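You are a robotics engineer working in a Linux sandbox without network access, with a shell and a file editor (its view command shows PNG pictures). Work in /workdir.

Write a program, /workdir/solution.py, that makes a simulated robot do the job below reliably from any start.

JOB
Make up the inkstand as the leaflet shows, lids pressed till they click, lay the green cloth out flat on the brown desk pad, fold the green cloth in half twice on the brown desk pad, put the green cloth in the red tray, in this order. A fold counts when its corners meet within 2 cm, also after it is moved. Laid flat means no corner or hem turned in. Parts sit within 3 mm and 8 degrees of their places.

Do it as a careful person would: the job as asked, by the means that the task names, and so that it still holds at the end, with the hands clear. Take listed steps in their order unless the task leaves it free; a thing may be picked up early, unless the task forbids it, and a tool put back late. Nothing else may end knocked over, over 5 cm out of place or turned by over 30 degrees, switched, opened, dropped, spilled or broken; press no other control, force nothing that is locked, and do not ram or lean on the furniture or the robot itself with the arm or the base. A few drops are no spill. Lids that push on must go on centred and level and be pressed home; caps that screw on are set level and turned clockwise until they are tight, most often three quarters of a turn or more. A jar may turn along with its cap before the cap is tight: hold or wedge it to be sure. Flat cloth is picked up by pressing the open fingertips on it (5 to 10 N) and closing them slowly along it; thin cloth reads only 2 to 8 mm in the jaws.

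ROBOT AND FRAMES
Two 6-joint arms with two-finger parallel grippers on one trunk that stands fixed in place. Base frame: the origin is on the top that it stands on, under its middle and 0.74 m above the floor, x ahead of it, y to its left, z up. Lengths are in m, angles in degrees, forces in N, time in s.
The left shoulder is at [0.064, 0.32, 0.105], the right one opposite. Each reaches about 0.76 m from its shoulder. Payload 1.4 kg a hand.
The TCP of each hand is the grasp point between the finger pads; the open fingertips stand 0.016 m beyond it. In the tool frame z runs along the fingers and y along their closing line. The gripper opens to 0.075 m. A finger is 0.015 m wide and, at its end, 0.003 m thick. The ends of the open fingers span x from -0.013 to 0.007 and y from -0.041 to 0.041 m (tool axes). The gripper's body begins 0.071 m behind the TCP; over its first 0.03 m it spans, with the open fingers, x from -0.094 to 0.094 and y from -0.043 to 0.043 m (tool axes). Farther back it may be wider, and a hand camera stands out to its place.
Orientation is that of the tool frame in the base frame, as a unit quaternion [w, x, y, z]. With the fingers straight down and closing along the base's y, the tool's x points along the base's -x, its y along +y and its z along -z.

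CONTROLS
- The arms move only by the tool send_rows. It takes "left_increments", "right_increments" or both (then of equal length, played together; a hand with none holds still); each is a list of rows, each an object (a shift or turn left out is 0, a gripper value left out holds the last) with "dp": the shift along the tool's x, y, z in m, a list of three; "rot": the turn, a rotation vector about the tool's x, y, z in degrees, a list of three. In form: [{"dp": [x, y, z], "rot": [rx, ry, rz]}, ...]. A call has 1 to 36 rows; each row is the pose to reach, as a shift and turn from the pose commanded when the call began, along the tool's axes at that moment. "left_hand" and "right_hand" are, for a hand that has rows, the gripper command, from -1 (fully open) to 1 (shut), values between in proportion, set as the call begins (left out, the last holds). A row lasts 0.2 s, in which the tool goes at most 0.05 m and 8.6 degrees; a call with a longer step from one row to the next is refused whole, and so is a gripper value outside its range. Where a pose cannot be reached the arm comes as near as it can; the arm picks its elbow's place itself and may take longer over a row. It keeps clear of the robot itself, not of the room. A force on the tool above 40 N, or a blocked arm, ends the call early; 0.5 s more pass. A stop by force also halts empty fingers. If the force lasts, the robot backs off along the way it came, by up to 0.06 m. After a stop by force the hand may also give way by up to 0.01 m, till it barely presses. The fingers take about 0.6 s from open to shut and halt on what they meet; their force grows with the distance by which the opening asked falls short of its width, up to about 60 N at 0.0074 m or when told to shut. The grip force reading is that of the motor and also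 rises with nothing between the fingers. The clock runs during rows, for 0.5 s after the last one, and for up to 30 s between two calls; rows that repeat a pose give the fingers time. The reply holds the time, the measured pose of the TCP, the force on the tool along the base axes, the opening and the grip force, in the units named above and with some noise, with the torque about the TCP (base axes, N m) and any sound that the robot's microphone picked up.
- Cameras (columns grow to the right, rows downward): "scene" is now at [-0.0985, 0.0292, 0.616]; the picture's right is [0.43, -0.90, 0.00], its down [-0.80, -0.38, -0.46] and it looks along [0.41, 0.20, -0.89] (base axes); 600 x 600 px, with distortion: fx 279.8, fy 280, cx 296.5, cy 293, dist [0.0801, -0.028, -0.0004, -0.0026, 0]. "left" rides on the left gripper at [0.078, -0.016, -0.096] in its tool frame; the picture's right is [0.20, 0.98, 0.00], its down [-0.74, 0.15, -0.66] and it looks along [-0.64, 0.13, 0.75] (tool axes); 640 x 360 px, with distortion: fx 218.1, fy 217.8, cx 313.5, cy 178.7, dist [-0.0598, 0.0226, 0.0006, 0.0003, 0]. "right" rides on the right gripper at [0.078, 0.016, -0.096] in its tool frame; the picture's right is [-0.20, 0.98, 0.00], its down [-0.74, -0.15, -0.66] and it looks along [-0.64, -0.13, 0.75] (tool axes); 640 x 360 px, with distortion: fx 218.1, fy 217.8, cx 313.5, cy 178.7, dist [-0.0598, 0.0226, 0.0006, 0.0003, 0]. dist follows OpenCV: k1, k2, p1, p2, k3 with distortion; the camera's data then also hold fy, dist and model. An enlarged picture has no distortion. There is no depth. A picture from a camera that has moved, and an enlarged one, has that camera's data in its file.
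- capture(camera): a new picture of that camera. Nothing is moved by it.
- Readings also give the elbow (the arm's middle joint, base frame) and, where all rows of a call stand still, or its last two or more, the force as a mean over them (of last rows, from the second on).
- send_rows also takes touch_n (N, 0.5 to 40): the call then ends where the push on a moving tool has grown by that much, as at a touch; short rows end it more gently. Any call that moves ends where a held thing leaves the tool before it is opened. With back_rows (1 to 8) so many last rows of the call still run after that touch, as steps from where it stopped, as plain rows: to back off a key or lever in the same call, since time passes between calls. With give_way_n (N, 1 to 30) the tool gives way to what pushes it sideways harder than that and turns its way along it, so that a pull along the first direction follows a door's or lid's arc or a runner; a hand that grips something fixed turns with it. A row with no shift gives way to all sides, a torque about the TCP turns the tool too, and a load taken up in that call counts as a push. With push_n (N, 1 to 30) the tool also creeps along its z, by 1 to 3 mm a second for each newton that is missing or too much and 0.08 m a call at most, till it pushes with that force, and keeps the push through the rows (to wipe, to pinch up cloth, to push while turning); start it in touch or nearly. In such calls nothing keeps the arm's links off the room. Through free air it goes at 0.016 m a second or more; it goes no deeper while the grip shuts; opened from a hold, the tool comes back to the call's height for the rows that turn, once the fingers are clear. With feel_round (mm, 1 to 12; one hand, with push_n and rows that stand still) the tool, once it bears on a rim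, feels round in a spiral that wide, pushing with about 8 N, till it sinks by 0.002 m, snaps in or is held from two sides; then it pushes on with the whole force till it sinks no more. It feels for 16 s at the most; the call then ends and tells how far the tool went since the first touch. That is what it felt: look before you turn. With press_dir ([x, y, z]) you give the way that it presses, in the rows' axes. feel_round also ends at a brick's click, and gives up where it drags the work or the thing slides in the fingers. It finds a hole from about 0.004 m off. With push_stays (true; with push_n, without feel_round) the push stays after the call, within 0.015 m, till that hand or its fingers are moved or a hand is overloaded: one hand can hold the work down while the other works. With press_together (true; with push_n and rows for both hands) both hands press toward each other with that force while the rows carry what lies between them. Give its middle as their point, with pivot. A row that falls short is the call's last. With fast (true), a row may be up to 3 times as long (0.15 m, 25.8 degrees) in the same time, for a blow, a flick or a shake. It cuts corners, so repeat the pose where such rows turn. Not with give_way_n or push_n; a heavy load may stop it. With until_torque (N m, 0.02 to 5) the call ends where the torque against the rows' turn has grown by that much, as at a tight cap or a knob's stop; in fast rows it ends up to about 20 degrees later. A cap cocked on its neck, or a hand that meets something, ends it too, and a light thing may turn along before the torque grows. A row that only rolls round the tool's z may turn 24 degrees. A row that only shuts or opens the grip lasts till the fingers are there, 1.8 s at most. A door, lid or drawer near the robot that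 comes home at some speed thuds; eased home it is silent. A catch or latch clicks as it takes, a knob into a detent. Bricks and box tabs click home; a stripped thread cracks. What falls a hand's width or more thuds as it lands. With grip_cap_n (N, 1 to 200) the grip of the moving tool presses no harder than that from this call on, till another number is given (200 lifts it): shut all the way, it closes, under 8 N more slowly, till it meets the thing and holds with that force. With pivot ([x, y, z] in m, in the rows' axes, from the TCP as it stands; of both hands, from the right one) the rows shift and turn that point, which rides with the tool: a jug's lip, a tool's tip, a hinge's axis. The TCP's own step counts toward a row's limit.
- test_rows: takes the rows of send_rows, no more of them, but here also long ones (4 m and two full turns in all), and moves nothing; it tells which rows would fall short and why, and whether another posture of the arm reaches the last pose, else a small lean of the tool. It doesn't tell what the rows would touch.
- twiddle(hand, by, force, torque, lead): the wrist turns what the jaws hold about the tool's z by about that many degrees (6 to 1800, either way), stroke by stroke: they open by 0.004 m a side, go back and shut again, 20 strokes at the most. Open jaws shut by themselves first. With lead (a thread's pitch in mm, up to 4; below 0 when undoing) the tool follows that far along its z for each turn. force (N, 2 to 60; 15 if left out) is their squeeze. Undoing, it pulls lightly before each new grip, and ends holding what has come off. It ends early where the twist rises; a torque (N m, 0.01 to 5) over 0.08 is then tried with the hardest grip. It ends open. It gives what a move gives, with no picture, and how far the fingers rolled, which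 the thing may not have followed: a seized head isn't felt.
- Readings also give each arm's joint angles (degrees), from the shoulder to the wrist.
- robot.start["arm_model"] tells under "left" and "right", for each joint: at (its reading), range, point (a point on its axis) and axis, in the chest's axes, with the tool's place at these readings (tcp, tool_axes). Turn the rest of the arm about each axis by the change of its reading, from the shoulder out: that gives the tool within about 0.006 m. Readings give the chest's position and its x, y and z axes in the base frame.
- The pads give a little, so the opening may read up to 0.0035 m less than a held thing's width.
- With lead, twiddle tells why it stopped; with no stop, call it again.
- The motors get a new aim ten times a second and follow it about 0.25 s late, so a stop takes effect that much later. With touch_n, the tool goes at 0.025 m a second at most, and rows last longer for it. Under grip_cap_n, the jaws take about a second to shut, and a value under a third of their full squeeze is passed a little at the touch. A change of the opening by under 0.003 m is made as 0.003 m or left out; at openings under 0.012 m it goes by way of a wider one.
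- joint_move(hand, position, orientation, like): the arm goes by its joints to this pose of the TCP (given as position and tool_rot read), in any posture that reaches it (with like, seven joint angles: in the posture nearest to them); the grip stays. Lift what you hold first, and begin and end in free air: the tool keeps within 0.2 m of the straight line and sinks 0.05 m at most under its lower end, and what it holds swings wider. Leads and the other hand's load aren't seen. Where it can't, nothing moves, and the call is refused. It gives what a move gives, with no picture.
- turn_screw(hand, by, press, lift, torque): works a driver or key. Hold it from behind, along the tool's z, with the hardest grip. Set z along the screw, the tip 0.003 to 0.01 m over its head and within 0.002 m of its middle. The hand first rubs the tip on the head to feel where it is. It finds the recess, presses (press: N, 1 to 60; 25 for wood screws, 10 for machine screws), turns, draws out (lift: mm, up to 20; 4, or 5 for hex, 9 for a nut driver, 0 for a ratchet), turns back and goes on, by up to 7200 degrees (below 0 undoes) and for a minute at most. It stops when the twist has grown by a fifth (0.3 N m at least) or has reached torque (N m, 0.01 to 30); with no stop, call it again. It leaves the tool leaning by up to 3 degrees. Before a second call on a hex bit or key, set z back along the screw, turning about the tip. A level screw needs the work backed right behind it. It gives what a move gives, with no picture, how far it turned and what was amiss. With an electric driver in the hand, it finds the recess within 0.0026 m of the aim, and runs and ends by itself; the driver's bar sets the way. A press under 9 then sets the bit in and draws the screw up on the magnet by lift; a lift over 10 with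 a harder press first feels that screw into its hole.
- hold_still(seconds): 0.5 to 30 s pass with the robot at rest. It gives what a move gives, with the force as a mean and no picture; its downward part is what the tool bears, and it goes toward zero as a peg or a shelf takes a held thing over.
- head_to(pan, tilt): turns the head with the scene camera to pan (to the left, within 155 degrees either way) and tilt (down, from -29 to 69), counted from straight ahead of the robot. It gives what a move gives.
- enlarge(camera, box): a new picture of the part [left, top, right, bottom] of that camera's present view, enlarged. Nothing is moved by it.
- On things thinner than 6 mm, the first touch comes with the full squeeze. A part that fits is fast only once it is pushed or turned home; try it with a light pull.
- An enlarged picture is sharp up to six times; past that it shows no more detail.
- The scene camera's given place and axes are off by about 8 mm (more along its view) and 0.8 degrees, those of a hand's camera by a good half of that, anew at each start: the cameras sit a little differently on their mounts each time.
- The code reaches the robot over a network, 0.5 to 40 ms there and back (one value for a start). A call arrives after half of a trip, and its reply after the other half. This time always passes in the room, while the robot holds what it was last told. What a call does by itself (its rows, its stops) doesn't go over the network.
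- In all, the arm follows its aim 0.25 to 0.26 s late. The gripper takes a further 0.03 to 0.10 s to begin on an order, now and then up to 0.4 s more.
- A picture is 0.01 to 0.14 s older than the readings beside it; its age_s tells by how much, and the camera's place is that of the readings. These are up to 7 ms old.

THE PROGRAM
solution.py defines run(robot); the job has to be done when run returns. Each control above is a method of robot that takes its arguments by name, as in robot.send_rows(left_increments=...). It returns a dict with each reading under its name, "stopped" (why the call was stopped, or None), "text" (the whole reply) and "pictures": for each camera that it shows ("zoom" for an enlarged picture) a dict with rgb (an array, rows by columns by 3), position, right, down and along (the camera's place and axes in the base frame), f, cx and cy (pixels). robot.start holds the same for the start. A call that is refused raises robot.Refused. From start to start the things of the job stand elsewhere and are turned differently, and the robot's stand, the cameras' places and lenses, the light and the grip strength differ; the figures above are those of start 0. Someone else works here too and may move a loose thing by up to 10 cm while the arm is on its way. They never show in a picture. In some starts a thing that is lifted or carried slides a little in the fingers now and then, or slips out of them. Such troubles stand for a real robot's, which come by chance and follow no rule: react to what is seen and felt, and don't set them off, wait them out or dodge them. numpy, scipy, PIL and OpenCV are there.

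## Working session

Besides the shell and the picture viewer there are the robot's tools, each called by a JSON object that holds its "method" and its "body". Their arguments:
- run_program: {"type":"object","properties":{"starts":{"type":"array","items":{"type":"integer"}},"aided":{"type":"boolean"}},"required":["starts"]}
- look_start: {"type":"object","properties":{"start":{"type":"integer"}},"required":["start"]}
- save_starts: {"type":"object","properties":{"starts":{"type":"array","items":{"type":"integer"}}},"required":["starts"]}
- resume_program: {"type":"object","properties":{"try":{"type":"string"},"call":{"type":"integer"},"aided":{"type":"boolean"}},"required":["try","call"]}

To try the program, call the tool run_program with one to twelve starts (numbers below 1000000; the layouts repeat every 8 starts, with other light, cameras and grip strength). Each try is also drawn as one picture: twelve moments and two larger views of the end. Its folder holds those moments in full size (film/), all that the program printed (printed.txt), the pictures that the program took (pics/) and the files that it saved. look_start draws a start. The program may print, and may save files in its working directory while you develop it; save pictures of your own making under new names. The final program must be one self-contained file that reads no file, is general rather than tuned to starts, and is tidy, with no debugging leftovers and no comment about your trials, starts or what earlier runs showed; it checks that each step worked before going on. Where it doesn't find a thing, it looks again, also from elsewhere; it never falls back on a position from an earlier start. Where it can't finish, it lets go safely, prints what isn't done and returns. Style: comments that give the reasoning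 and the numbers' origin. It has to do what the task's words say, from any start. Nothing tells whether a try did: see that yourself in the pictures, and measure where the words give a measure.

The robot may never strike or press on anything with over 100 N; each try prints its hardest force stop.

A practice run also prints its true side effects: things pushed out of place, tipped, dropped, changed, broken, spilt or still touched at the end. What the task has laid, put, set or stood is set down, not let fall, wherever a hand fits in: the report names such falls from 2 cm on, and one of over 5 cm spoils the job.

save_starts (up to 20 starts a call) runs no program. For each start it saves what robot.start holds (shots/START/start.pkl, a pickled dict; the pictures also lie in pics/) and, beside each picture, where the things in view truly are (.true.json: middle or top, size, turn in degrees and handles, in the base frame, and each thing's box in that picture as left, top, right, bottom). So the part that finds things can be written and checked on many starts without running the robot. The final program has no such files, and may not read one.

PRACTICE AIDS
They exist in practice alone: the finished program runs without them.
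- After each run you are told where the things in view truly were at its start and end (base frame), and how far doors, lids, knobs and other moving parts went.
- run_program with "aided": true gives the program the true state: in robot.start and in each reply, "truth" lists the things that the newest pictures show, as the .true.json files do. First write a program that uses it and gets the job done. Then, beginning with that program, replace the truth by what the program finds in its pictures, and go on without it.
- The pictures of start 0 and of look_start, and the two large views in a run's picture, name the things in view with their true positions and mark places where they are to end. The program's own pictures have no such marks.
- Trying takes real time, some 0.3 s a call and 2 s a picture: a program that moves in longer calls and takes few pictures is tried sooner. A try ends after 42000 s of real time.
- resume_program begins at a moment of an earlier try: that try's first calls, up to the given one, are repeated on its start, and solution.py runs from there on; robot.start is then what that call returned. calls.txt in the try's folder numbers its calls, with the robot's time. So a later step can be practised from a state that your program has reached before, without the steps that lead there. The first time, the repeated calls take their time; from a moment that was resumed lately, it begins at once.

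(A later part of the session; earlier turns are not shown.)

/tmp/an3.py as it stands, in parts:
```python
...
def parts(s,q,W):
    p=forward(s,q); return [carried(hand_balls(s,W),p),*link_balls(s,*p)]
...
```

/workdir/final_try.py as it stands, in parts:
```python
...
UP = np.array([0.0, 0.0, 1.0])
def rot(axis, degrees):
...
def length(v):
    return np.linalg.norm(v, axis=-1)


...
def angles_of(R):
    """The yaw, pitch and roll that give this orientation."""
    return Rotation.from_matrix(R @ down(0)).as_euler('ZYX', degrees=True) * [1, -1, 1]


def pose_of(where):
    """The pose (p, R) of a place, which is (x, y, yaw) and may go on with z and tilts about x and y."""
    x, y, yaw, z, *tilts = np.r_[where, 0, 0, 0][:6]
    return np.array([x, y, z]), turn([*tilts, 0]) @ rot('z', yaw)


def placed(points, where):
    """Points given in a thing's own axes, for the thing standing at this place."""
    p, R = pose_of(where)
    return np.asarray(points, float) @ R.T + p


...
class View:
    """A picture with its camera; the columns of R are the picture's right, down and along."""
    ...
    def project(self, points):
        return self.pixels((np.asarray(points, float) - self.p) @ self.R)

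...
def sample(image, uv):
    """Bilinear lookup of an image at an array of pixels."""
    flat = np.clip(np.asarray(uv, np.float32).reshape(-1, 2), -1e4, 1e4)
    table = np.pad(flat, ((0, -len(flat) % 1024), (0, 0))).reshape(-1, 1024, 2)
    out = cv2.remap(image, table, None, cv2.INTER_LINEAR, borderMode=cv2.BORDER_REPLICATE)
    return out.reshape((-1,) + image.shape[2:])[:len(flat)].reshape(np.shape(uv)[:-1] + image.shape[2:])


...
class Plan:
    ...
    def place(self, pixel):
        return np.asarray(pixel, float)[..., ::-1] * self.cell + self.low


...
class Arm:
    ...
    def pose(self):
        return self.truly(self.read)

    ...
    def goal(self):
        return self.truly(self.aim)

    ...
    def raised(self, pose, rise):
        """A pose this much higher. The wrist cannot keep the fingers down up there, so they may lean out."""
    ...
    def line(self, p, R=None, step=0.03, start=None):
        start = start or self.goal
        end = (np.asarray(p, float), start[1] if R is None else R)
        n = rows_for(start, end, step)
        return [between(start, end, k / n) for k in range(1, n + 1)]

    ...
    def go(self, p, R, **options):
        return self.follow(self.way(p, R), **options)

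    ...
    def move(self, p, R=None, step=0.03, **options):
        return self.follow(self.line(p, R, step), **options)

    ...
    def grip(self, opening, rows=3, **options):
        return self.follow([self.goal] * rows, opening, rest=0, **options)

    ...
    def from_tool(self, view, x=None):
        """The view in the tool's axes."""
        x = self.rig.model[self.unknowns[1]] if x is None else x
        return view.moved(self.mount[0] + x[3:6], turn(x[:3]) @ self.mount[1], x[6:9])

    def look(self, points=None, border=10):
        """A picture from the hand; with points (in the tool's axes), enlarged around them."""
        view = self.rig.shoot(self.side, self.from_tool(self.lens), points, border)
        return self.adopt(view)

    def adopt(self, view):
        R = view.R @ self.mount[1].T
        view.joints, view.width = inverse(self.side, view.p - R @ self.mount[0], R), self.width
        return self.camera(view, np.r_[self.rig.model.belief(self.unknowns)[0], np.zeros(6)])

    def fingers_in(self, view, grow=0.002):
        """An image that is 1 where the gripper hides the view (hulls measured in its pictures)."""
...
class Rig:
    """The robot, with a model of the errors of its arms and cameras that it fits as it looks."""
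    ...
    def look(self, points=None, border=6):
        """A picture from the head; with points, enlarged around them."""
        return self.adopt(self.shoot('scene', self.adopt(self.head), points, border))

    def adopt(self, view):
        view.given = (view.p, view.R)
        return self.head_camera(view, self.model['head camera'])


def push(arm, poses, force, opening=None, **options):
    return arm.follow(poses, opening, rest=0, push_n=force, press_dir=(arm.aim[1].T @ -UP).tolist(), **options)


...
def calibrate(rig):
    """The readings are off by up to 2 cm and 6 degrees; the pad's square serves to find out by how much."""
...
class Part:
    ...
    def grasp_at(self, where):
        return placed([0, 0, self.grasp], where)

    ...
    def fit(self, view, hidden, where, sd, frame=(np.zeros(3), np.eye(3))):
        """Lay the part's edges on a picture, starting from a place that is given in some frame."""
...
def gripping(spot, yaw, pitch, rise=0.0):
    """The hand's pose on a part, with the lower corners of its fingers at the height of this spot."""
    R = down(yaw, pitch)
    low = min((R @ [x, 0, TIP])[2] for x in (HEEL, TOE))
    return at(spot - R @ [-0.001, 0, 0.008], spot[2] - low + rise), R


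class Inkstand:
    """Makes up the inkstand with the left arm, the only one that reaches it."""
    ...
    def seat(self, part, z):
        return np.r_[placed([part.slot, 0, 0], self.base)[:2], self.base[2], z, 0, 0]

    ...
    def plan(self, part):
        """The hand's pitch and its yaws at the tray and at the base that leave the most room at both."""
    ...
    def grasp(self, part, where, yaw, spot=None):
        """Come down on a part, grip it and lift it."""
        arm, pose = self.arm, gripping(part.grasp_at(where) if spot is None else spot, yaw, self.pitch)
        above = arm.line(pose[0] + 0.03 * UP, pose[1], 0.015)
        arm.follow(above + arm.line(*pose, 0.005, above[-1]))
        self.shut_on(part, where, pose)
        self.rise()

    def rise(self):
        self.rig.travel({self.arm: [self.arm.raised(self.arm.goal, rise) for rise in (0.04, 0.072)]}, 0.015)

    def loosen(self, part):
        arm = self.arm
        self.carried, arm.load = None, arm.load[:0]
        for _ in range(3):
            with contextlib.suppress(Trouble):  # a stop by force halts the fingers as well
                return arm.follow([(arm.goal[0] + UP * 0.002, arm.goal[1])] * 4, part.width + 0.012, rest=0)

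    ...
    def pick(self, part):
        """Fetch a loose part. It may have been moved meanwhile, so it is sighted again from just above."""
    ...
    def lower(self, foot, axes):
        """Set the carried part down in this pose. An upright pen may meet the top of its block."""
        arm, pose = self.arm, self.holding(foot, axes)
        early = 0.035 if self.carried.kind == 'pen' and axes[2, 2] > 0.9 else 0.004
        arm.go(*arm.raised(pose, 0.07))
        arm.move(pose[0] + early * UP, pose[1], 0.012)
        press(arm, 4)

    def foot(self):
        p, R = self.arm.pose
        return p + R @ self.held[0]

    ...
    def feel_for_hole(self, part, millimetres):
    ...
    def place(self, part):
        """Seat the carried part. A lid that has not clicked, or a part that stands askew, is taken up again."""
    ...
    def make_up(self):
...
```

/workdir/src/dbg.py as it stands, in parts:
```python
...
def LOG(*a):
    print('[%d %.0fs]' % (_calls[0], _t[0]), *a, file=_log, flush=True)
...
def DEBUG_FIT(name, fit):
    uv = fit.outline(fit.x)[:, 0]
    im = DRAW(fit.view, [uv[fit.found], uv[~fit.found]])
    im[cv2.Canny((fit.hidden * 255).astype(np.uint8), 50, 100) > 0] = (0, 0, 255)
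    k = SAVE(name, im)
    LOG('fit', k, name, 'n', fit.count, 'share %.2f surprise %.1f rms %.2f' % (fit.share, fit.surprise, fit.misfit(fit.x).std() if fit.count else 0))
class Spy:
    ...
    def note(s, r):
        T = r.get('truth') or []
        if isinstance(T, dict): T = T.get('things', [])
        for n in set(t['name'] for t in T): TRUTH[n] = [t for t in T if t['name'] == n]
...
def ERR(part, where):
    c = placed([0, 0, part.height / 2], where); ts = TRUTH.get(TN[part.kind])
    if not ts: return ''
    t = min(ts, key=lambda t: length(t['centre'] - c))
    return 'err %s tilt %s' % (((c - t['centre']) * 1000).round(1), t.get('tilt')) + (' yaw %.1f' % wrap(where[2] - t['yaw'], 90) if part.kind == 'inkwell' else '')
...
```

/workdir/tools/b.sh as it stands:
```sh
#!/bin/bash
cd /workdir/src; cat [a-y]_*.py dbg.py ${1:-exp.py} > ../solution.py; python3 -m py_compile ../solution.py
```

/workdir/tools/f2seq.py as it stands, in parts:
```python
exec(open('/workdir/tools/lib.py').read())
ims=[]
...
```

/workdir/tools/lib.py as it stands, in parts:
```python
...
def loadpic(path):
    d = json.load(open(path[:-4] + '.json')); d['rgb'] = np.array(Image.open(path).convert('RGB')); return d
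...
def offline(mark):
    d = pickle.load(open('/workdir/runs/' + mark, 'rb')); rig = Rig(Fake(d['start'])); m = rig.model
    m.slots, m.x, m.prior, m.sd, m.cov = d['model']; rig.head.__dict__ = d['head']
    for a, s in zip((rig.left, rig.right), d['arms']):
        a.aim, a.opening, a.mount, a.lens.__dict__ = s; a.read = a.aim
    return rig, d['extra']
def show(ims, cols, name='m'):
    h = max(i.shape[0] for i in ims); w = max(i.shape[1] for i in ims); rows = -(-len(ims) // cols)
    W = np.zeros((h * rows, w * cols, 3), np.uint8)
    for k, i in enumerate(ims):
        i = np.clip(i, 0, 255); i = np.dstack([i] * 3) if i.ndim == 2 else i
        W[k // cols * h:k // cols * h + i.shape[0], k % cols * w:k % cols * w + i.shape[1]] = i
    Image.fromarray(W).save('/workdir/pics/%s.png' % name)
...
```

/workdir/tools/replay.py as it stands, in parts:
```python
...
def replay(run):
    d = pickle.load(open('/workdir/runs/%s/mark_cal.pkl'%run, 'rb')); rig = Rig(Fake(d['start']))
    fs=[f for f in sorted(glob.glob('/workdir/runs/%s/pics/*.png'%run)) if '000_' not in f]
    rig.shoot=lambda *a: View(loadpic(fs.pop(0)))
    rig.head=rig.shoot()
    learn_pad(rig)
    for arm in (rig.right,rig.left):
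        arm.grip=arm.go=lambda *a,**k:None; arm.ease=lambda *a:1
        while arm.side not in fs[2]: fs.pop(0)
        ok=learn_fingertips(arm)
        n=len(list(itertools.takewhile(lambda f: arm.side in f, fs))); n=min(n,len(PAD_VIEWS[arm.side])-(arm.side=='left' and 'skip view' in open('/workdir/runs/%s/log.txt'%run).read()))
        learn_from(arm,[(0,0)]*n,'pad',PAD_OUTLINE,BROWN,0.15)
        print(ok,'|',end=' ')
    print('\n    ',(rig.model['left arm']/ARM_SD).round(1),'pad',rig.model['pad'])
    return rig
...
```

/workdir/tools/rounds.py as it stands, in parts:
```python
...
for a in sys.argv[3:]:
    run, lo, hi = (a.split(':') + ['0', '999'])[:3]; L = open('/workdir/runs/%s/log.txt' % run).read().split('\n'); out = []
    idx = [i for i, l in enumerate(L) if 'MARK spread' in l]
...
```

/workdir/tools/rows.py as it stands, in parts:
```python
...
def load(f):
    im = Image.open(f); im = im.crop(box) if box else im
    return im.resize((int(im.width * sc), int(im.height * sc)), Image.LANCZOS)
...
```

```bash
cd /workdir && cat > src/exp_pen.txt <<'E'
def PEN(I, part, tag):
    v = I.arm.look(); seat = I.seat(part, 0)
    ps, ss = TRUTH['desk pen'], TRUTH['pen socket']
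    p, s = (min(ts, key=lambda t: length(np.array(t['centre'][:2]) - seat[:2])) for ts in (ps, ss))
    d = (np.array(p['centre']) - s['centre']) * 1000; B = rot('z', I.yaw); more = ''
    if tag == 'left':
        h = I.arm.fingers_in(v); where = np.r_[I.F[:2], I.base[2], part.home, 0, 0]
        f = part.fit(v, h, where, [0.001, 0.001, 1, 0.001, 3, 3]); DEBUG_FIT('pen', f)
        more = 'seen %s lean %s share %.2f' % ((((placed([0, 0, 0.061], f.x) - pose_of(where)[0]) @ B) * 1000)[:2].round(1), np.degrees(pose_of(f.x)[1][:, 2] @ B)[:2].round(1), f.share)
    LOG('PEN', part.colour, tag, (d @ B)[:2].round(1), 'tilt', p['tilt'], more)
_release = Inkstand.release
MODE = [0]
def release(self, part):
    if part.kind != 'pen' or self.foot()[0] > 0.2: return _release(self, part)
    arm = self.arm; self.F = self.foot()
    if MODE[0] == 0: push(arm, [arm.goal] * 6, 1)
    else: arm.move(arm.goal[0] + 0.003 * UP, step=0.001, free=False)
    PEN(self, part, 'eased%d' % MODE[0])
    for more in (0.0, 0.003, 0.006): arm.grip(part.width + more - 0.002, 3)
    self.loosen(part)
    self.rise()
    PEN(self, part, 'left')
_shut = Inkstand.shut_on
def shut_on(self, part, where, pose):
    if part.kind == 'pen':
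        lean = np.degrees(pose_of(where)[1][:, 2] @ rot('z', angles_of(pose[1])[0]))[:2].round(1)
        LOG('PEN seen lean', lean, ERR(part, where)[-6:])
        if abs(lean[0]) < 2.5: where = where * [1, 1, 1, 1, 0, 0] + np.r_[(part.grasp_at(where) - pose_of(where)[0])[:2], 0, 0, 0, 0]
    _shut(self, part, where, pose)
Inkstand.release, Inkstand.shut_on = release, shut_on
_lp = leaflet_parts
def leaflet_parts():
    return [p for p in _lp() if p.kind in ('pen', 'socket')]
def main(robot):
    rig = Rig(Spy(robot)); calibrate(rig); I = Inkstand(rig); I.make_up()
    del rig.obstacles['parts tray'], rig.obstacles['base']
    for k in range(1, 4):
        MODE[0] = k % 2
        for part in I.parts[:1:-1]:
            part.seated = False; part.where = part.stood; I.pitch, yaw, I.yaw = I.plan(part); seat = I.seat(part, part.home)
            I.arm.go(*I.arm.raised(gripping(part.grasp_at(seat), I.yaw, I.pitch), 0.072), opening=0.028)
            I.grasp(part, seat, I.yaw); I.lower(pose_of(part.stood)[0], rot('z', yaw))
            if I.foot()[2] > 0.02: I.feel_for_hole(part, 8)
            I.release(part); I.note(part, part.stood)
        for part in I.parts[2:]:
            I.pick(part); I.place(part)
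E
tools/b.sh exp_pen.txt
```

```text
(no output)
```

{"method": "run_program", "body": {"starts": [74,79,84,85], "aided": true}}

```text
start 74: the program ran to its end; ended at 356 s after 216 calls; force stops 0; side effects: none; picture: runs/110_start74/film.png
truly, at the start (base frame, m): inkstand base middle [0.108, 0.549, 0.015], turned 91.0 degrees; inkwell middle [0.267, 0.623, 0.027], turned 97.0 degrees; pen socket middle [0.364, 0.516, 0.022], turned 92.0 degrees; desk pen middle [0.344, 0.465, 0.066], turned 92.0 degrees; inkwell middle [0.339, 0.625, 0.027], turned 88.0 degrees; pen socket middle [0.249, 0.513, 0.022], turned 92.0 degrees; desk pen middle [0.272, 0.463, 0.066], turned 92.0 degrees; sand shaker middle [0.307, 0.515, 0.028], turned 92.0 degrees; inkwell lid middle [0.341, 0.565, 0.015], turned 92.0 degrees; inkwell lid middle [0.269, 0.563, 0.015], turned 92.0 degrees; green cloth middle [0.185, 0.217, 0.025], its own corners [[0.276, 0.157, 0.006], [0.256, 0.236, 0.001], [0.128, 0.3, 0.001], [0.152, 0.144, 0.001]], 18% lying open; brown desk pad top [0.2, 0.215, 0.0], turned 90.0 degrees; red tray inside top [0.275, -0.128, 0.005], turned 69.0 degrees; red tray middle [0.275, -0.128, 0.011], turned 69.0 degrees; inkstand leaflet middle [-0.145, 0.495, 0.133], turned 89.0 degrees; inkstand parts tray middle [0.306, 0.549, 0.019], turned 92.0 degrees
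truly, at the end (base frame, m): inkstand base middle [0.108, 0.549, 0.015], turned 91.0 degrees; inkwell middle [0.268, 0.623, 0.027], turned 97.0 degrees; pen socket middle [0.106, 0.647, 0.029], turned 87.0 degrees; desk pen middle [0.307, 0.357, 0.006], turned -74.0 degrees; inkwell middle [0.34, 0.625, 0.027], turned 88.0 degrees; pen socket middle [0.111, 0.452, 0.029], turned 137.0 degrees; desk pen middle [0.107, 0.648, 0.079], turned 136.0 degrees; sand shaker middle [0.307, 0.515, 0.028], turned 92.0 degrees; inkwell lid middle [0.341, 0.565, 0.015], turned 92.0 degrees; inkwell lid middle [0.269, 0.563, 0.015], turned 92.0 degrees; green cloth middle [0.185, 0.217, 0.025], its own corners [[0.276, 0.157, 0.006], [0.256, 0.236, 0.001], [0.128, 0.3, 0.001], [0.152, 0.144, 0.001]], 18% lying open; brown desk pad top [0.2, 0.215, 0.0], turned 90.0 degrees; red tray inside top [0.275, -0.128, 0.005], turned 69.0 degrees; inkstand parts tray middle [0.306, 0.549, 0.019], turned 92.0 degrees; red tray middle [0.275, -0.128, 0.011], turned 69.0 degrees; inkstand leaflet middle [-0.145, 0.495, 0.133], turned 89.0 degrees

start 79: the program ran to its end; ended at 144 s after 97 calls; force stops 0; side effects: none; picture: runs/110_start79/film.png
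truly, at the start (base frame, m): inkstand base middle [0.102, 0.561, 0.015], turned 79.0 degrees; inkwell middle [0.264, 0.61, 0.027], turned 95.0 degrees; pen socket middle [0.358, 0.501, 0.022], turned 90.0 degrees; desk pen middle [0.336, 0.45, 0.066], turned 90.0 degrees; inkwell middle [0.336, 0.61, 0.027], turned 86.0 degrees; pen socket middle [0.242, 0.501, 0.022], turned 90.0 degrees; desk pen middle [0.264, 0.45, 0.066], turned 90.0 degrees; sand shaker middle [0.3, 0.501, 0.028], turned 90.0 degrees; inkwell lid middle [0.336, 0.55, 0.015], turned 90.0 degrees; inkwell lid middle [0.264, 0.55, 0.015], turned 90.0 degrees; green cloth middle [0.185, 0.217, 0.025], its own corners [[0.276, 0.157, 0.006], [0.256, 0.236, 0.001], [0.128, 0.3, 0.001], [0.152, 0.144, 0.001]], 18% lying open; brown desk pad top [0.2, 0.215, 0.0], turned 90.0 degrees; red tray inside top [0.303, -0.144, 0.005], turned 93.0 degrees; red tray middle [0.303, -0.144, 0.011], turned 93.0 degrees; inkstand parts tray middle [0.3, 0.535, 0.019], turned 90.0 degrees; inkstand leaflet middle [-0.151, 0.446, 0.133], turned 94.0 degrees
truly, at the end (base frame, m): inkstand base middle [0.017, 0.6, 0.015], turned 76.0 degrees; inkwell middle [0.264, 0.61, 0.027], turned 95.0 degrees; pen socket middle [0.041, 0.695, 0.029], turned 38.0 degrees; desk pen middle [0.336, 0.45, 0.066], turned 90.0 degrees; inkwell middle [0.336, 0.61, 0.027], turned 86.0 degrees; pen socket middle [0.242, 0.501, 0.022], turned 90.0 degrees; desk pen middle [0.264, 0.45, 0.066], turned 90.0 degrees; sand shaker middle [0.3, 0.501, 0.028], turned 90.0 degrees; inkwell lid middle [0.336, 0.55, 0.015], turned 90.0 degrees; inkwell lid middle [0.264, 0.55, 0.015], turned 90.0 degrees; green cloth middle [0.185,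 0.217, 0.025], its own corners [[0.276, 0.157, 0.006], [0.256, 0.236, 0.001], [0.128, 0.3, 0.001], [0.152, 0.144, 0.001]], 18% lying open; brown desk pad top [0.2, 0.215, 0.0], turned 90.0 degrees; red tray inside top [0.303, -0.144, 0.005], turned 93.0 degrees; red tray middle [0.303, -0.144, 0.011], turned 93.0 degrees; inkstand leaflet middle [-0.151, 0.446, 0.133], turned 94.0 degrees; inkstand parts tray middle [0.3, 0.535, 0.019], turned 90.0 degrees

start 84: the program ran to its end; ended at 663 s after 403 calls; force stops 0; side effects: none; picture: runs/110_start84/film.png
truly, at the start (base frame, m): inkstand base middle [0.097, 0.565, 0.015], turned 79.0 degrees; inkwell middle [0.264, 0.61, 0.027], turned 95.0 degrees; pen socket middle [0.358, 0.501, 0.022], turned 90.0 degrees; desk pen middle [0.336, 0.45, 0.066], turned 90.0 degrees; inkwell middle [0.336, 0.61, 0.027], turned 86.0 degrees; pen socket middle [0.242, 0.501, 0.022], turned 90.0 degrees; desk pen middle [0.264, 0.45, 0.066], turned 90.0 degrees; sand shaker middle [0.3, 0.501, 0.028], turned 90.0 degrees; inkwell lid middle [0.336, 0.55, 0.015], turned 90.0 degrees; inkwell lid middle [0.264, 0.55, 0.015], turned 90.0 degrees; green cloth middle [0.185, 0.217, 0.025], its own corners [[0.276, 0.157, 0.006], [0.256, 0.236, 0.001], [0.128, 0.3, 0.001], [0.152, 0.144, 0.001]], 18% lying open; brown desk pad top [0.2, 0.215, 0.0], turned 90.0 degrees; red tray inside top [0.287, -0.12, 0.005], turned 97.0 degrees; red tray middle [0.287, -0.12, 0.011], turned 97.0 degrees; inkstand leaflet middle [-0.144, 0.504, 0.133], turned 88.0 degrees; inkstand parts tray middle [0.3, 0.535, 0.019], turned 90.0 degrees
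truly, at the end (base frame, m): inkstand base middle [0.097, 0.565, 0.015], turned 79.0 degrees; inkwell middle [0.264, 0.61, 0.027], turned 95.0 degrees; pen socket middle [0.116, 0.661, 0.029], turned 47.0 degrees; desk pen middle [0.079, 0.468, 0.079], turned 158.0 degrees; inkwell middle [0.336, 0.61, 0.027], turned 86.0 degrees; pen socket middle [0.078, 0.469, 0.029], turned 130.0 degrees; desk pen middle [0.116, 0.661, 0.079], turned 133.0 degrees; sand shaker middle [0.3, 0.501, 0.028], turned 90.0 degrees; inkwell lid middle [0.336, 0.55, 0.015], turned 90.0 degrees; inkwell lid middle [0.264, 0.55, 0.015], turned 90.0 degrees; green cloth middle [0.185, 0.217, 0.025], its own corners [[0.276, 0.157, 0.006], [0.256, 0.236, 0.001], [0.128, 0.3, 0.001], [0.152, 0.144, 0.001]], 18% lying open; brown desk pad top [0.2, 0.215, 0.0], turned 90.0 degrees; red tray inside top [0.287, -0.12, 0.005], turned 97.0 degrees; inkstand leaflet middle [-0.144, 0.504, 0.133], turned 88.0 degrees; red tray middle [0.287, -0.12, 0.011], turned 97.0 degrees; inkstand parts tray middle [0.3, 0.535, 0.019], turned 90.0 degrees

start 85: the program ran to its end; ended at 356 s after 217 calls; force stops 0; side effects: none; picture: runs/110_start85/film.png
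truly, at the start (base frame, m): inkstand base middle [0.112, 0.537, 0.015], turned 93.0 degrees; inkwell middle [0.264, 0.61, 0.027], turned 95.0 degrees; pen socket middle [0.358, 0.501, 0.022], turned 90.0 degrees; desk pen middle [0.336, 0.45, 0.066], turned 90.0 degrees; inkwell middle [0.336, 0.61, 0.027], turned 86.0 degrees; pen socket middle [0.242, 0.501, 0.022], turned 90.0 degrees; desk pen middle [0.264, 0.45, 0.066], turned 90.0 degrees; sand shaker middle [0.3, 0.501, 0.028], turned 90.0 degrees; inkwell lid middle [0.336, 0.55, 0.015], turned 90.0 degrees; inkwell lid middle [0.264, 0.55, 0.015], turned 90.0 degrees; green cloth middle [0.185, 0.217, 0.025], its own corners [[0.276, 0.157, 0.006], [0.256, 0.236, 0.001], [0.128, 0.3, 0.001], [0.152, 0.144, 0.001]], 18% lying open; brown desk pad top [0.2, 0.215, 0.0], turned 90.0 degrees; red tray inside top [0.273, -0.152, 0.005], turned 83.0 degrees; inkstand parts tray middle [0.3, 0.535, 0.019], turned 90.0 degrees; red tray middle [0.273, -0.152, 0.011], turned 83.0 degrees; inkstand leaflet middle [-0.114, 0.584, 0.133], turned 88.0 degrees
truly, at the end (base frame, m): inkstand base middle [0.112, 0.537, 0.015], turned 93.0 degrees; inkwell middle [0.264, 0.61, 0.027], turned 95.0 degrees; desk pen middle [0.278, 0.462, 0.043], turned -92.0 degrees; inkwell middle [0.336, 0.61, 0.027], turned 86.0 degrees; pen socket middle [0.107, 0.636, 0.029], turned 107.0 degrees; desk pen middle [0.106, 0.633, 0.079], turned 132.0 degrees; sand shaker middle [0.3, 0.501, 0.028], turned 90.0 degrees; inkwell lid middle [0.336, 0.55, 0.015], turned 90.0 degrees; inkwell lid middle [0.264, 0.55, 0.015], turned 90.0 degrees; green cloth middle [0.185, 0.217, 0.025], its own corners [[0.276, 0.157, 0.006],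 [0.256, 0.236, 0.001], [0.128, 0.3, 0.001], [0.152, 0.144, 0.001]], 18% lying open; brown desk pad top [0.2, 0.215, 0.0], turned 90.0 degrees; red tray inside top [0.273, -0.152, 0.005], turned 83.0 degrees; inkstand parts tray middle [0.3, 0.535, 0.019], turned 90.0 degrees; red tray middle [0.273, -0.152, 0.011], turned 83.0 degrees; inkstand leaflet middle [-0.114, 0.584, 0.133], turned 88.0 degrees
```

```bash
cd /workdir && for d in runs/110_*; do echo $d; grep -h "PEN\|TROUBLE\|FAILED" $d/log.txt | sed 's/^[^ ]* [^ ]* //; s/PEN //' | cut -c1-150 | awk '/seen lean/ && !/left/ {s=$0; next} /eased/ {e=$0; next} {print s " | " e " | " $0}'; done
```

```text
runs/110_start74
seen lean [-0.2 -0.8] tilt 0 | red eased0 [0.7 2.1] tilt 2  | red left [-1.8 -1.3] tilt 3 seen [-0.8 -1.8] lean [-1.5 -2.1] share 0.94
seen lean [-1.6 -0.8] tilt 0 | blue eased0 [ 1. -0.] tilt 1  | blue left [-3.   0.1] tilt 4 seen [-3.8 -0.1] lean [-1.1 -0.5] share 0.62
seen lean [-3.7 -1. ] tilt 3 | red eased1 [2.  0.3] tilt 2  | red left [ 1.1 -0.8] tilt 0 seen [-0.3  0.1] lean [-0.3 -0.8] share 1.00
seen lean [-3.7 -1. ] tilt 3 | red eased1 [2.  0.3] tilt 2  | FAILED Trouble('the blue pen is not to be found') [('main', 2739), ('pick', 1462), ('stand_up', 1519), ('find_fallen', 1277)]
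runs/110_start79
 |  | TROUBLE the hand cannot get at the steel socket ['pick', 'plan'] 0.0317 [0.0346 0.7007 0.0991] [([0.041, 0.695, 0.029], 0), ([0.242, 0.501, 0.022], 0)
 |  | TROUBLE the hand cannot get at the steel socket ['pick', 'plan'] 0.0317 [0.0346 0.7007 0.0991] [([0.041, 0.695, 0.029], 0), ([0.242, 0.501, 0.022], 0)
 |  | TROUBLE the hand cannot get at the steel socket ['pick', 'plan'] 0.0317 [0.0346 0.7007 0.0991] [([0.041, 0.695, 0.029], 0), ([0.242, 0.501, 0.022], 0)
 |  | TROUBLE the hand cannot get at the steel socket ['pick', 'plan'] 0.0317 [0.0346 0.7007 0.0991] [([0.041, 0.695, 0.029], 0), ([0.242, 0.501, 0.022], 0)
 |  | TROUBLE the hand cannot get at the steel socket ['pick', 'plan'] 0.0317 [0.0346 0.7007 0.0991] [([0.041, 0.695, 0.029], 0), ([0.242, 0.501, 0.022], 0)
 |  | TROUBLE the hand cannot get at the steel socket ['pick', 'plan'] 0.0317 [0.0346 0.7007 0.0991] [([0.041, 0.695, 0.029], 0), ([0.242, 0.501, 0.022], 0)
 |  | FAILED Trouble('the steel socket is not in its place') [('main', 2728), ('make_up', 1733)]
runs/110_start84
seen lean [-1.7 -1.1] tilt 0 | red eased0 [0.8 1.1] tilt 1  | red left [1.8 1.3] tilt 3 seen [2.1 0.3] lean [1.7 1. ] share 0.96
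seen lean [-1.8 -0.6] tilt 0 | blue eased0 [2.1 0.8] tilt 2  | blue left [0. 0.] tilt 0 seen [ 1.5 -1.1] lean [ 3.1 -1.2] share 0.54
seen lean [3.5 1. ] tilt 4 | red eased1 [1.  0.2] tilt 1  | red left [-3.1  0.5] tilt 3 seen [-3.   0.2] lean [-3.4  0. ] share 0.96
seen lean [-0.9 -1.1] tilt 0 | blue eased1 [1.1 0.9] tilt 2  | blue left [2.1 0.8] tilt 2 seen [4.2 0.9] lean [5.8 0.1] share 0.58
seen lean [3.4 0.5] tilt 5 | red eased0 [1.8 1.3] tilt 2  | red left [-2.3  1.7] tilt 4 seen [-3.   1.9] lean [-3.3  0.3] share 0.92
seen lean [-1.9 -0.7] tilt 0 | blue eased0 [0. 0.] tilt 1  | blue left [0. 0.] tilt 1 seen [3.6 0.5] lean [4.5 1. ] share 0.56
seen lean [-1.3 -0.9] tilt 0 | red eased1 [2.  0.3] tilt 1  | red left [0. 0.] tilt 0 seen [-0.2 -0.8] lean [-0.9 -1.1] share 1.00
seen lean [-1.4 -0.7] tilt 0 | blue eased1 [ 3.  -0.3] tilt 2  | blue left [-1.1 -0.9] tilt 0 seen [ 0.6 -0.6] lean [2.6 0.2] share 0.52
runs/110_start85
seen lean [-1.2 -0.7] tilt 0 | red eased0 [1.  0.1] tilt 1  | red left [-2.1  0.7] tilt 3 seen [-1.3  1.3] lean [-2.2  0.8] share 0.94
seen lean [-1.6 -0.7] tilt 0 | blue eased0 [1.1 0.8] tilt 1  | blue left [-2.8  1.5] tilt 3 seen [-3.   0.8] lean [-0.8  0.2] share 0.77
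seen lean [-3.5 -0.4] tilt 4 | red eased1 [1.  0.1] tilt 1  | red left [-3.1  0.6] tilt 3 seen [-1.5  0.5] lean [-2.4  0.2] share 0.96
seen lean [-3.5 -0.4] tilt 4 | red eased1 [1.  0.1] tilt 1  | FAILED Trouble('the blue pen is not to be found') [('main', 2739), ('pick', 1462), ('stand_up', 1519), ('find_fallen', 1277)]
```

```bash
cd /workdir && grep -h -B3 "push" runs/109_*/log.txt | grep held | cut -c1-100 | awk 'NR%4==3||NR%4==0'; ls runs/109_start79/pics | tail -22 | tr '\n' ' '; ls runs/110_start84/*pen.jpg | head -3; sed -n 1,20p tools/mont.py
```

```text
[106 161s] held [-1.1 -0.5  0.  -1.2  0.  -0. ] 1.08 0.70 14 14 err [ 3.  -2.   5.2] tilt 2
[128 190s] held [-3.1 -0.2  0.  -2.2  0.  -0.1] 0.73 0.69 11 11 err [ 5.2 -1.8  2.7] tilt 3
[107 162s] held [ 0.3 -0.3 -0.  -2.2 -0.1 -0.2] 1.00 0.93 15 14 err [-3.   3.9  2.6] tilt 1
[129 191s] held [-2.9  0.  -0.  -1.   0.1  0. ] 0.86 0.87 12 13 err [-1.2  6.3  2.3] tilt 1
[106 159s] held [-1.3 -0.2 -0.  -0.8  0.1 -0. ] 0.93 0.94 13 15 err [1.4 1.6 3.3] tilt 1
[128 188s] held [-3.7 -0.   0.  -1.3 -0.  -0.1] 0.62 0.80 10 12 err [3.5 3.  1.5] tilt 1
[104 157s] held [-1.6 -0.3  0.  -1.5  0.1  0. ] 1.00 0.67 14 14 err [-2.6 12.1  2.8] tilt 3
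[126 186s] held [-3.6 -0.3  0.  -2.5  0.2 -0. ] 0.80 0.73 12 11 err [ 1.5 12.5  8.4] tilt 3
[106 159s] held [-1.3 -0.6  0.  -1.9  0.1 -0. ] 1.00 0.70 13 14 err [-1.   3.2  4.3] tilt 1
[128 189s] held [-3.2 -0.3 -0.  -2.3  0.1 -0. ] 0.93 0.93 14 14 err [0.9 3.1 3.2] tilt 1
139_left.json 139_left.png 143_left.json 143_left.png 144_left.json 144_left.png 146_left.json 146_left.png 150_left.json 150_left.png 153_left.json 153_left.png 155_zoom.json 155_zoom.png 160_left.json 160_left.png 165_left.json 165_left.png 169_left.json 169_left.png 170_left.json 170_left.png runs/110_start84/d020_pen.jpg
runs/110_start84/d021_pen.jpg
runs/110_start84/d022_pen.jpg
import sys
from PIL import Image, ImageDraw
# usage: mont.py out cols scale files...
out,cols,scale=sys.argv[1],int(sys.argv[2]),float(sys.argv[3])
ims=[Image.open(f).convert('RGB') for f in sys.argv[4:]]
ims=[i.resize((int(i.width*scale),int(i.height*scale)),Image.LANCZOS) for i in ims]
w=max(i.width for i in ims);h=max(i.height for i in ims)
rows=(len(ims)+cols-1)//cols
W=Image.new('RGB',(w*cols,h*rows))
for k,i in enumerate(ims):
    ImageDraw.Draw(i).text((3,3),sys.argv[4+k].split('/')[-1],fill=(255,0,255))
    W.paste(i,((k%cols)*w,(k//cols)*h))
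W.save(out)
```

```bash
cd /workdir && P=runs/109_start79/pics; Z=$(ls $P/*zoom.png | tail -2); python3 tools/mont.py pics/m.png 2 1.1 $Z $P/153_left.png $P/165_left.png runs/110_start84/d020_pen.jpg runs/110_start84/d021_pen.jpg
```

```text
(no output)
```

View /workdir/pics/m.png

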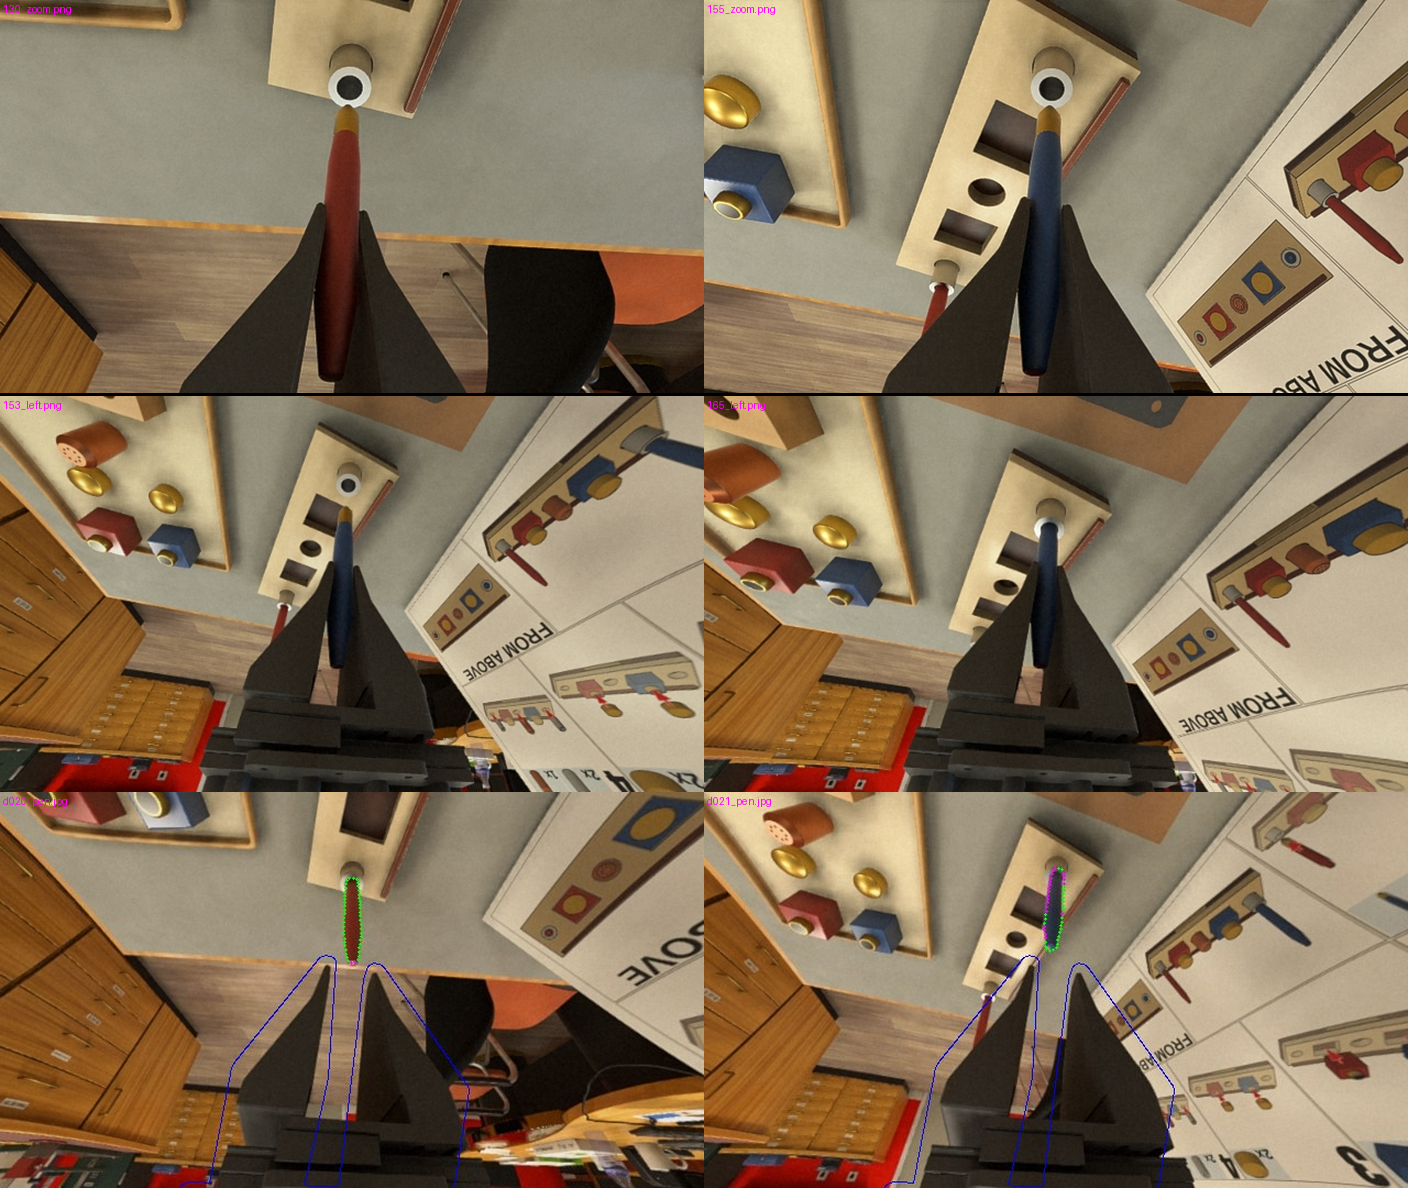

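```bash
cd /workdir && cat tools/lib.py | head -40; grep -n "^def lathe" -A8 src/*.py | cut -d- -f3-; grep -n "^def contour" -A14 src/b_see.py | cut -d- -f2-; grep -n "^def contrast" -A8 src/b_see.py | cut -d- -f2-; grep -n "^class View" -A48 src/b_see.py | grep "def \|self\.[a-zA-Z]* *[,=]" | head -20
```

```text
import glob, os, pickle, json, sys
os.makedirs('/tmp/w', exist_ok=True); os.chdir('/tmp/w')
for f in sorted(glob.glob('/workdir/src/[a-y]_*.py')) + ['/workdir/src/dbg.py']:
    exec(compile(open(f).read(), f, 'exec'))
def loadpic(path):
    d = json.load(open(path[:-4] + '.json')); d['rgb'] = np.array(Image.open(path).convert('RGB')); return d
class Fake:
    Refused = Exception
    def __init__(s, start): s.start = start
def offline(mark):
    d = pickle.load(open('/workdir/runs/' + mark, 'rb')); rig = Rig(Fake(d['start'])); m = rig.model
    m.slots, m.x, m.prior, m.sd, m.cov = d['model']; rig.head.__dict__ = d['head']
    for a, s in zip((rig.left, rig.right), d['arms']):
        a.aim, a.opening, a.mount, a.lens.__dict__ = s; a.read = a.aim
    return rig, d['extra']
def show(ims, cols, name='m'):
    h = max(i.shape[0] for i in ims); w = max(i.shape[1] for i in ims); rows = -(-len(ims) // cols)
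    W = np.zeros((h * rows, w * cols, 3), np.uint8)
    for k, i in enumerate(ims):
        i = np.clip(i, 0, 255); i = np.dstack([i] * 3) if i.ndim == 2 else i
        W[k // cols * h:k // cols * h + i.shape[0], k % cols * w:k % cols * w + i.shape[1]] = i
    Image.fromarray(W).save('/workdir/pics/%s.png' % name)
def replayed(run, mark, back=0):
    """rig + Patch from the last head zoom taken before the mark"""
    rig, _ = offline('%s/mark_%s.pkl' % (run, mark)); d = pickle.load(open('/workdir/runs/%s/mark_%s.pkl' % (run, mark), 'rb')); rig.__dict__.update(d['more'])
    return rig, d
def patch_from(rig, path, z=0.002):
    rig.look = lambda *a: rig.adopt(View(loadpic(path)))
    return Patch(rig, z)
def patch_jpg(f):
    im = np.zeros(CLOTH_PLAN.xy.shape[:2] + (3,), np.float32); im[...] = (170, 120, 80)
    im[::-1, ::-1][30:480, 70:620] = np.array(Image.open(f))
    marks = grown((im[..., 2] > im[..., 1] + 15) | (im[..., 1] > 175), 2)
    rgb = cv2.inpaint(im.astype(np.uint8), marks.astype(np.uint8), 2, cv2.INPAINT_TELEA).astype(np.float32)
    m = ndimage.binary_opening(rgb[..., 1] > 1.03 * rgb[..., 0] + 2, iterations=1); m = ndimage.binary_fill_holes(ndimage.binary_closing(largest(m, m), iterations=2))
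    P = Patch.__new__(Patch); P.trace(m, rgb[..., 1]); P.rgb = rgb; return P
class Ghost:
    """kinematic stand-in for the robot"""
    Refused = Exception
    def __init__(s, rig): s.rig, s.start, s.t, s.least = rig, rig.robot.start, 0, 9; s.pose = {a.side: a.aim for a in rig.arms}
src/b_see.py:150:def lathe(*profile):
    """Points on a round body whose profile is given as (radius, height) in mm."""
    return np.concatenate([arc(0, 0, z / 1000, radius / 1000, 48)[:, 0] for radius, z in profile])


def contour(body, uv, n):
    """The outline of a convex body, given as points together with their pixels in some picture."""
    hull = cv2.convexHull(uv.astype(np.float32), clockwise=True, returnPoints=False).ravel()
    hull = np.r_[hull, hull[0]]
155:def contour(body, uv, n):
    """The outline of a convex body, given as points together with their pixels in some picture."""
    hull = cv2.convexHull(uv.astype(np.float32), clockwise=True, returnPoints=False).ravel()
    hull = np.r_[hull, hull[0]]
    way = np.r_[0, np.cumsum(length(np.diff(uv[hull], axis=0)))]
    stops = way[-1] * ((np.arange(n)[:, None] + [0.5, 0.501]) / n)
    return np.stack([np.interp(stops, way, part) for part in body[hull].T], -1)


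def normals(elements):
    """Unit vectors toward the left of edge elements in a picture."""
    t = unit(elements[..., 1, :] - elements[..., 0, :])
    return np.stack([t[..., 1], -t[..., 0]], -1)


170:def contrast(change, tint):
    """A change of colour as one number: along the tint, or its size where the tint is zero."""
    return (change * tint).sum(-1) + 0.6 * length(change) * (length(tint) == 0)


def find_edges(view, elements, tint, reach, least):
    """Search across each element for its edge: the points, their normals and which were found."""
    n = normals(elements)
    s = np.arange(-reach - 1.5, reach + 1.51, 0.5)
6-    def __init__(self, picture):
7-        self.rgb = np.asarray(picture['rgb'], np.float32)
8-        self.size = np.array(self.rgb.shape[1::-1])
10-        self.p, self.R = np.array(picture['position'], float), u @ v
11-        self.f = np.array([picture['f'], picture.get('fy', picture['f'])], float)
12-        self.c = np.array([picture['cx'], picture['cy']], float) - 0.5  # count from pixel centres
13-        self.dist = np.array(picture.get('dist', np.zeros(5)), float)
14-        self.lens = np.zeros(3)  # errors of the given lens data: scale, and centre in radians
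16-    def moved(self, p, R, lens=None):
21-    def pixels(self, D):
33-    def project(self, points):
36-    def rays(self, uv):
38-        D = at((uv - self.c) / self.f, 1.0)
43-    def on_level(self, uv, z):
48-    def inside(self, uv, border=3):
```

```bash
cd /workdir && cat > /tmp/pen.py <<'E'
exec(open('/workdir/tools/lib.py').read())
import re
ims=[]
for run in ['107_start79','107_start76','107_start73']:
    rig,_=offline(run+'/mark_cal.pkl'); arm=rig.left
    log=open('/workdir/runs/%s/log.txt'%run).read()
    pitches=[float(m) for m in re.findall(r'plan \w+ pen \[\s*\S+\s+(\S+)',log)]
    zs=[f for f in sorted(glob.glob('/workdir/runs/%s/pics/*_zoom.png'%run), key=lambda f:int(f.split('/')[-1].split('_')[0])) if json.load(open(f[:-4]+'.json'))['position'][1]>0.45]
    for f,pitch in zip(zs[-2:],pitches):
        v=arm.from_tool(arm.adopt(View(loadpic(f))))
        p,R=gripping(np.array([0,0,0.062]),0,pitch)
        Y,Z=np.meshgrid(np.arange(-12,12,1/7)/1000,np.arange(132,-8,-1/7)/1000)
        P=(np.stack([0*Y,Y,Z],-1)-p)@R
        im=sample(v.rgb,v.project(P)); im=255*(im/255)**0.6
        im=im.astype(np.uint8).copy()
        for z in range(0,131,10): cv2.line(im,(0,(132-z)*7),(12,(132-z)*7),(255,0,255),1); cv2.putText(im,str(z),(14,(132-z)*7+4),0,0.35,(255,0,255))
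        ims.append(im)
show(ims,6)
E
python3 /tmp/pen.py
```

```text
(no output)
```

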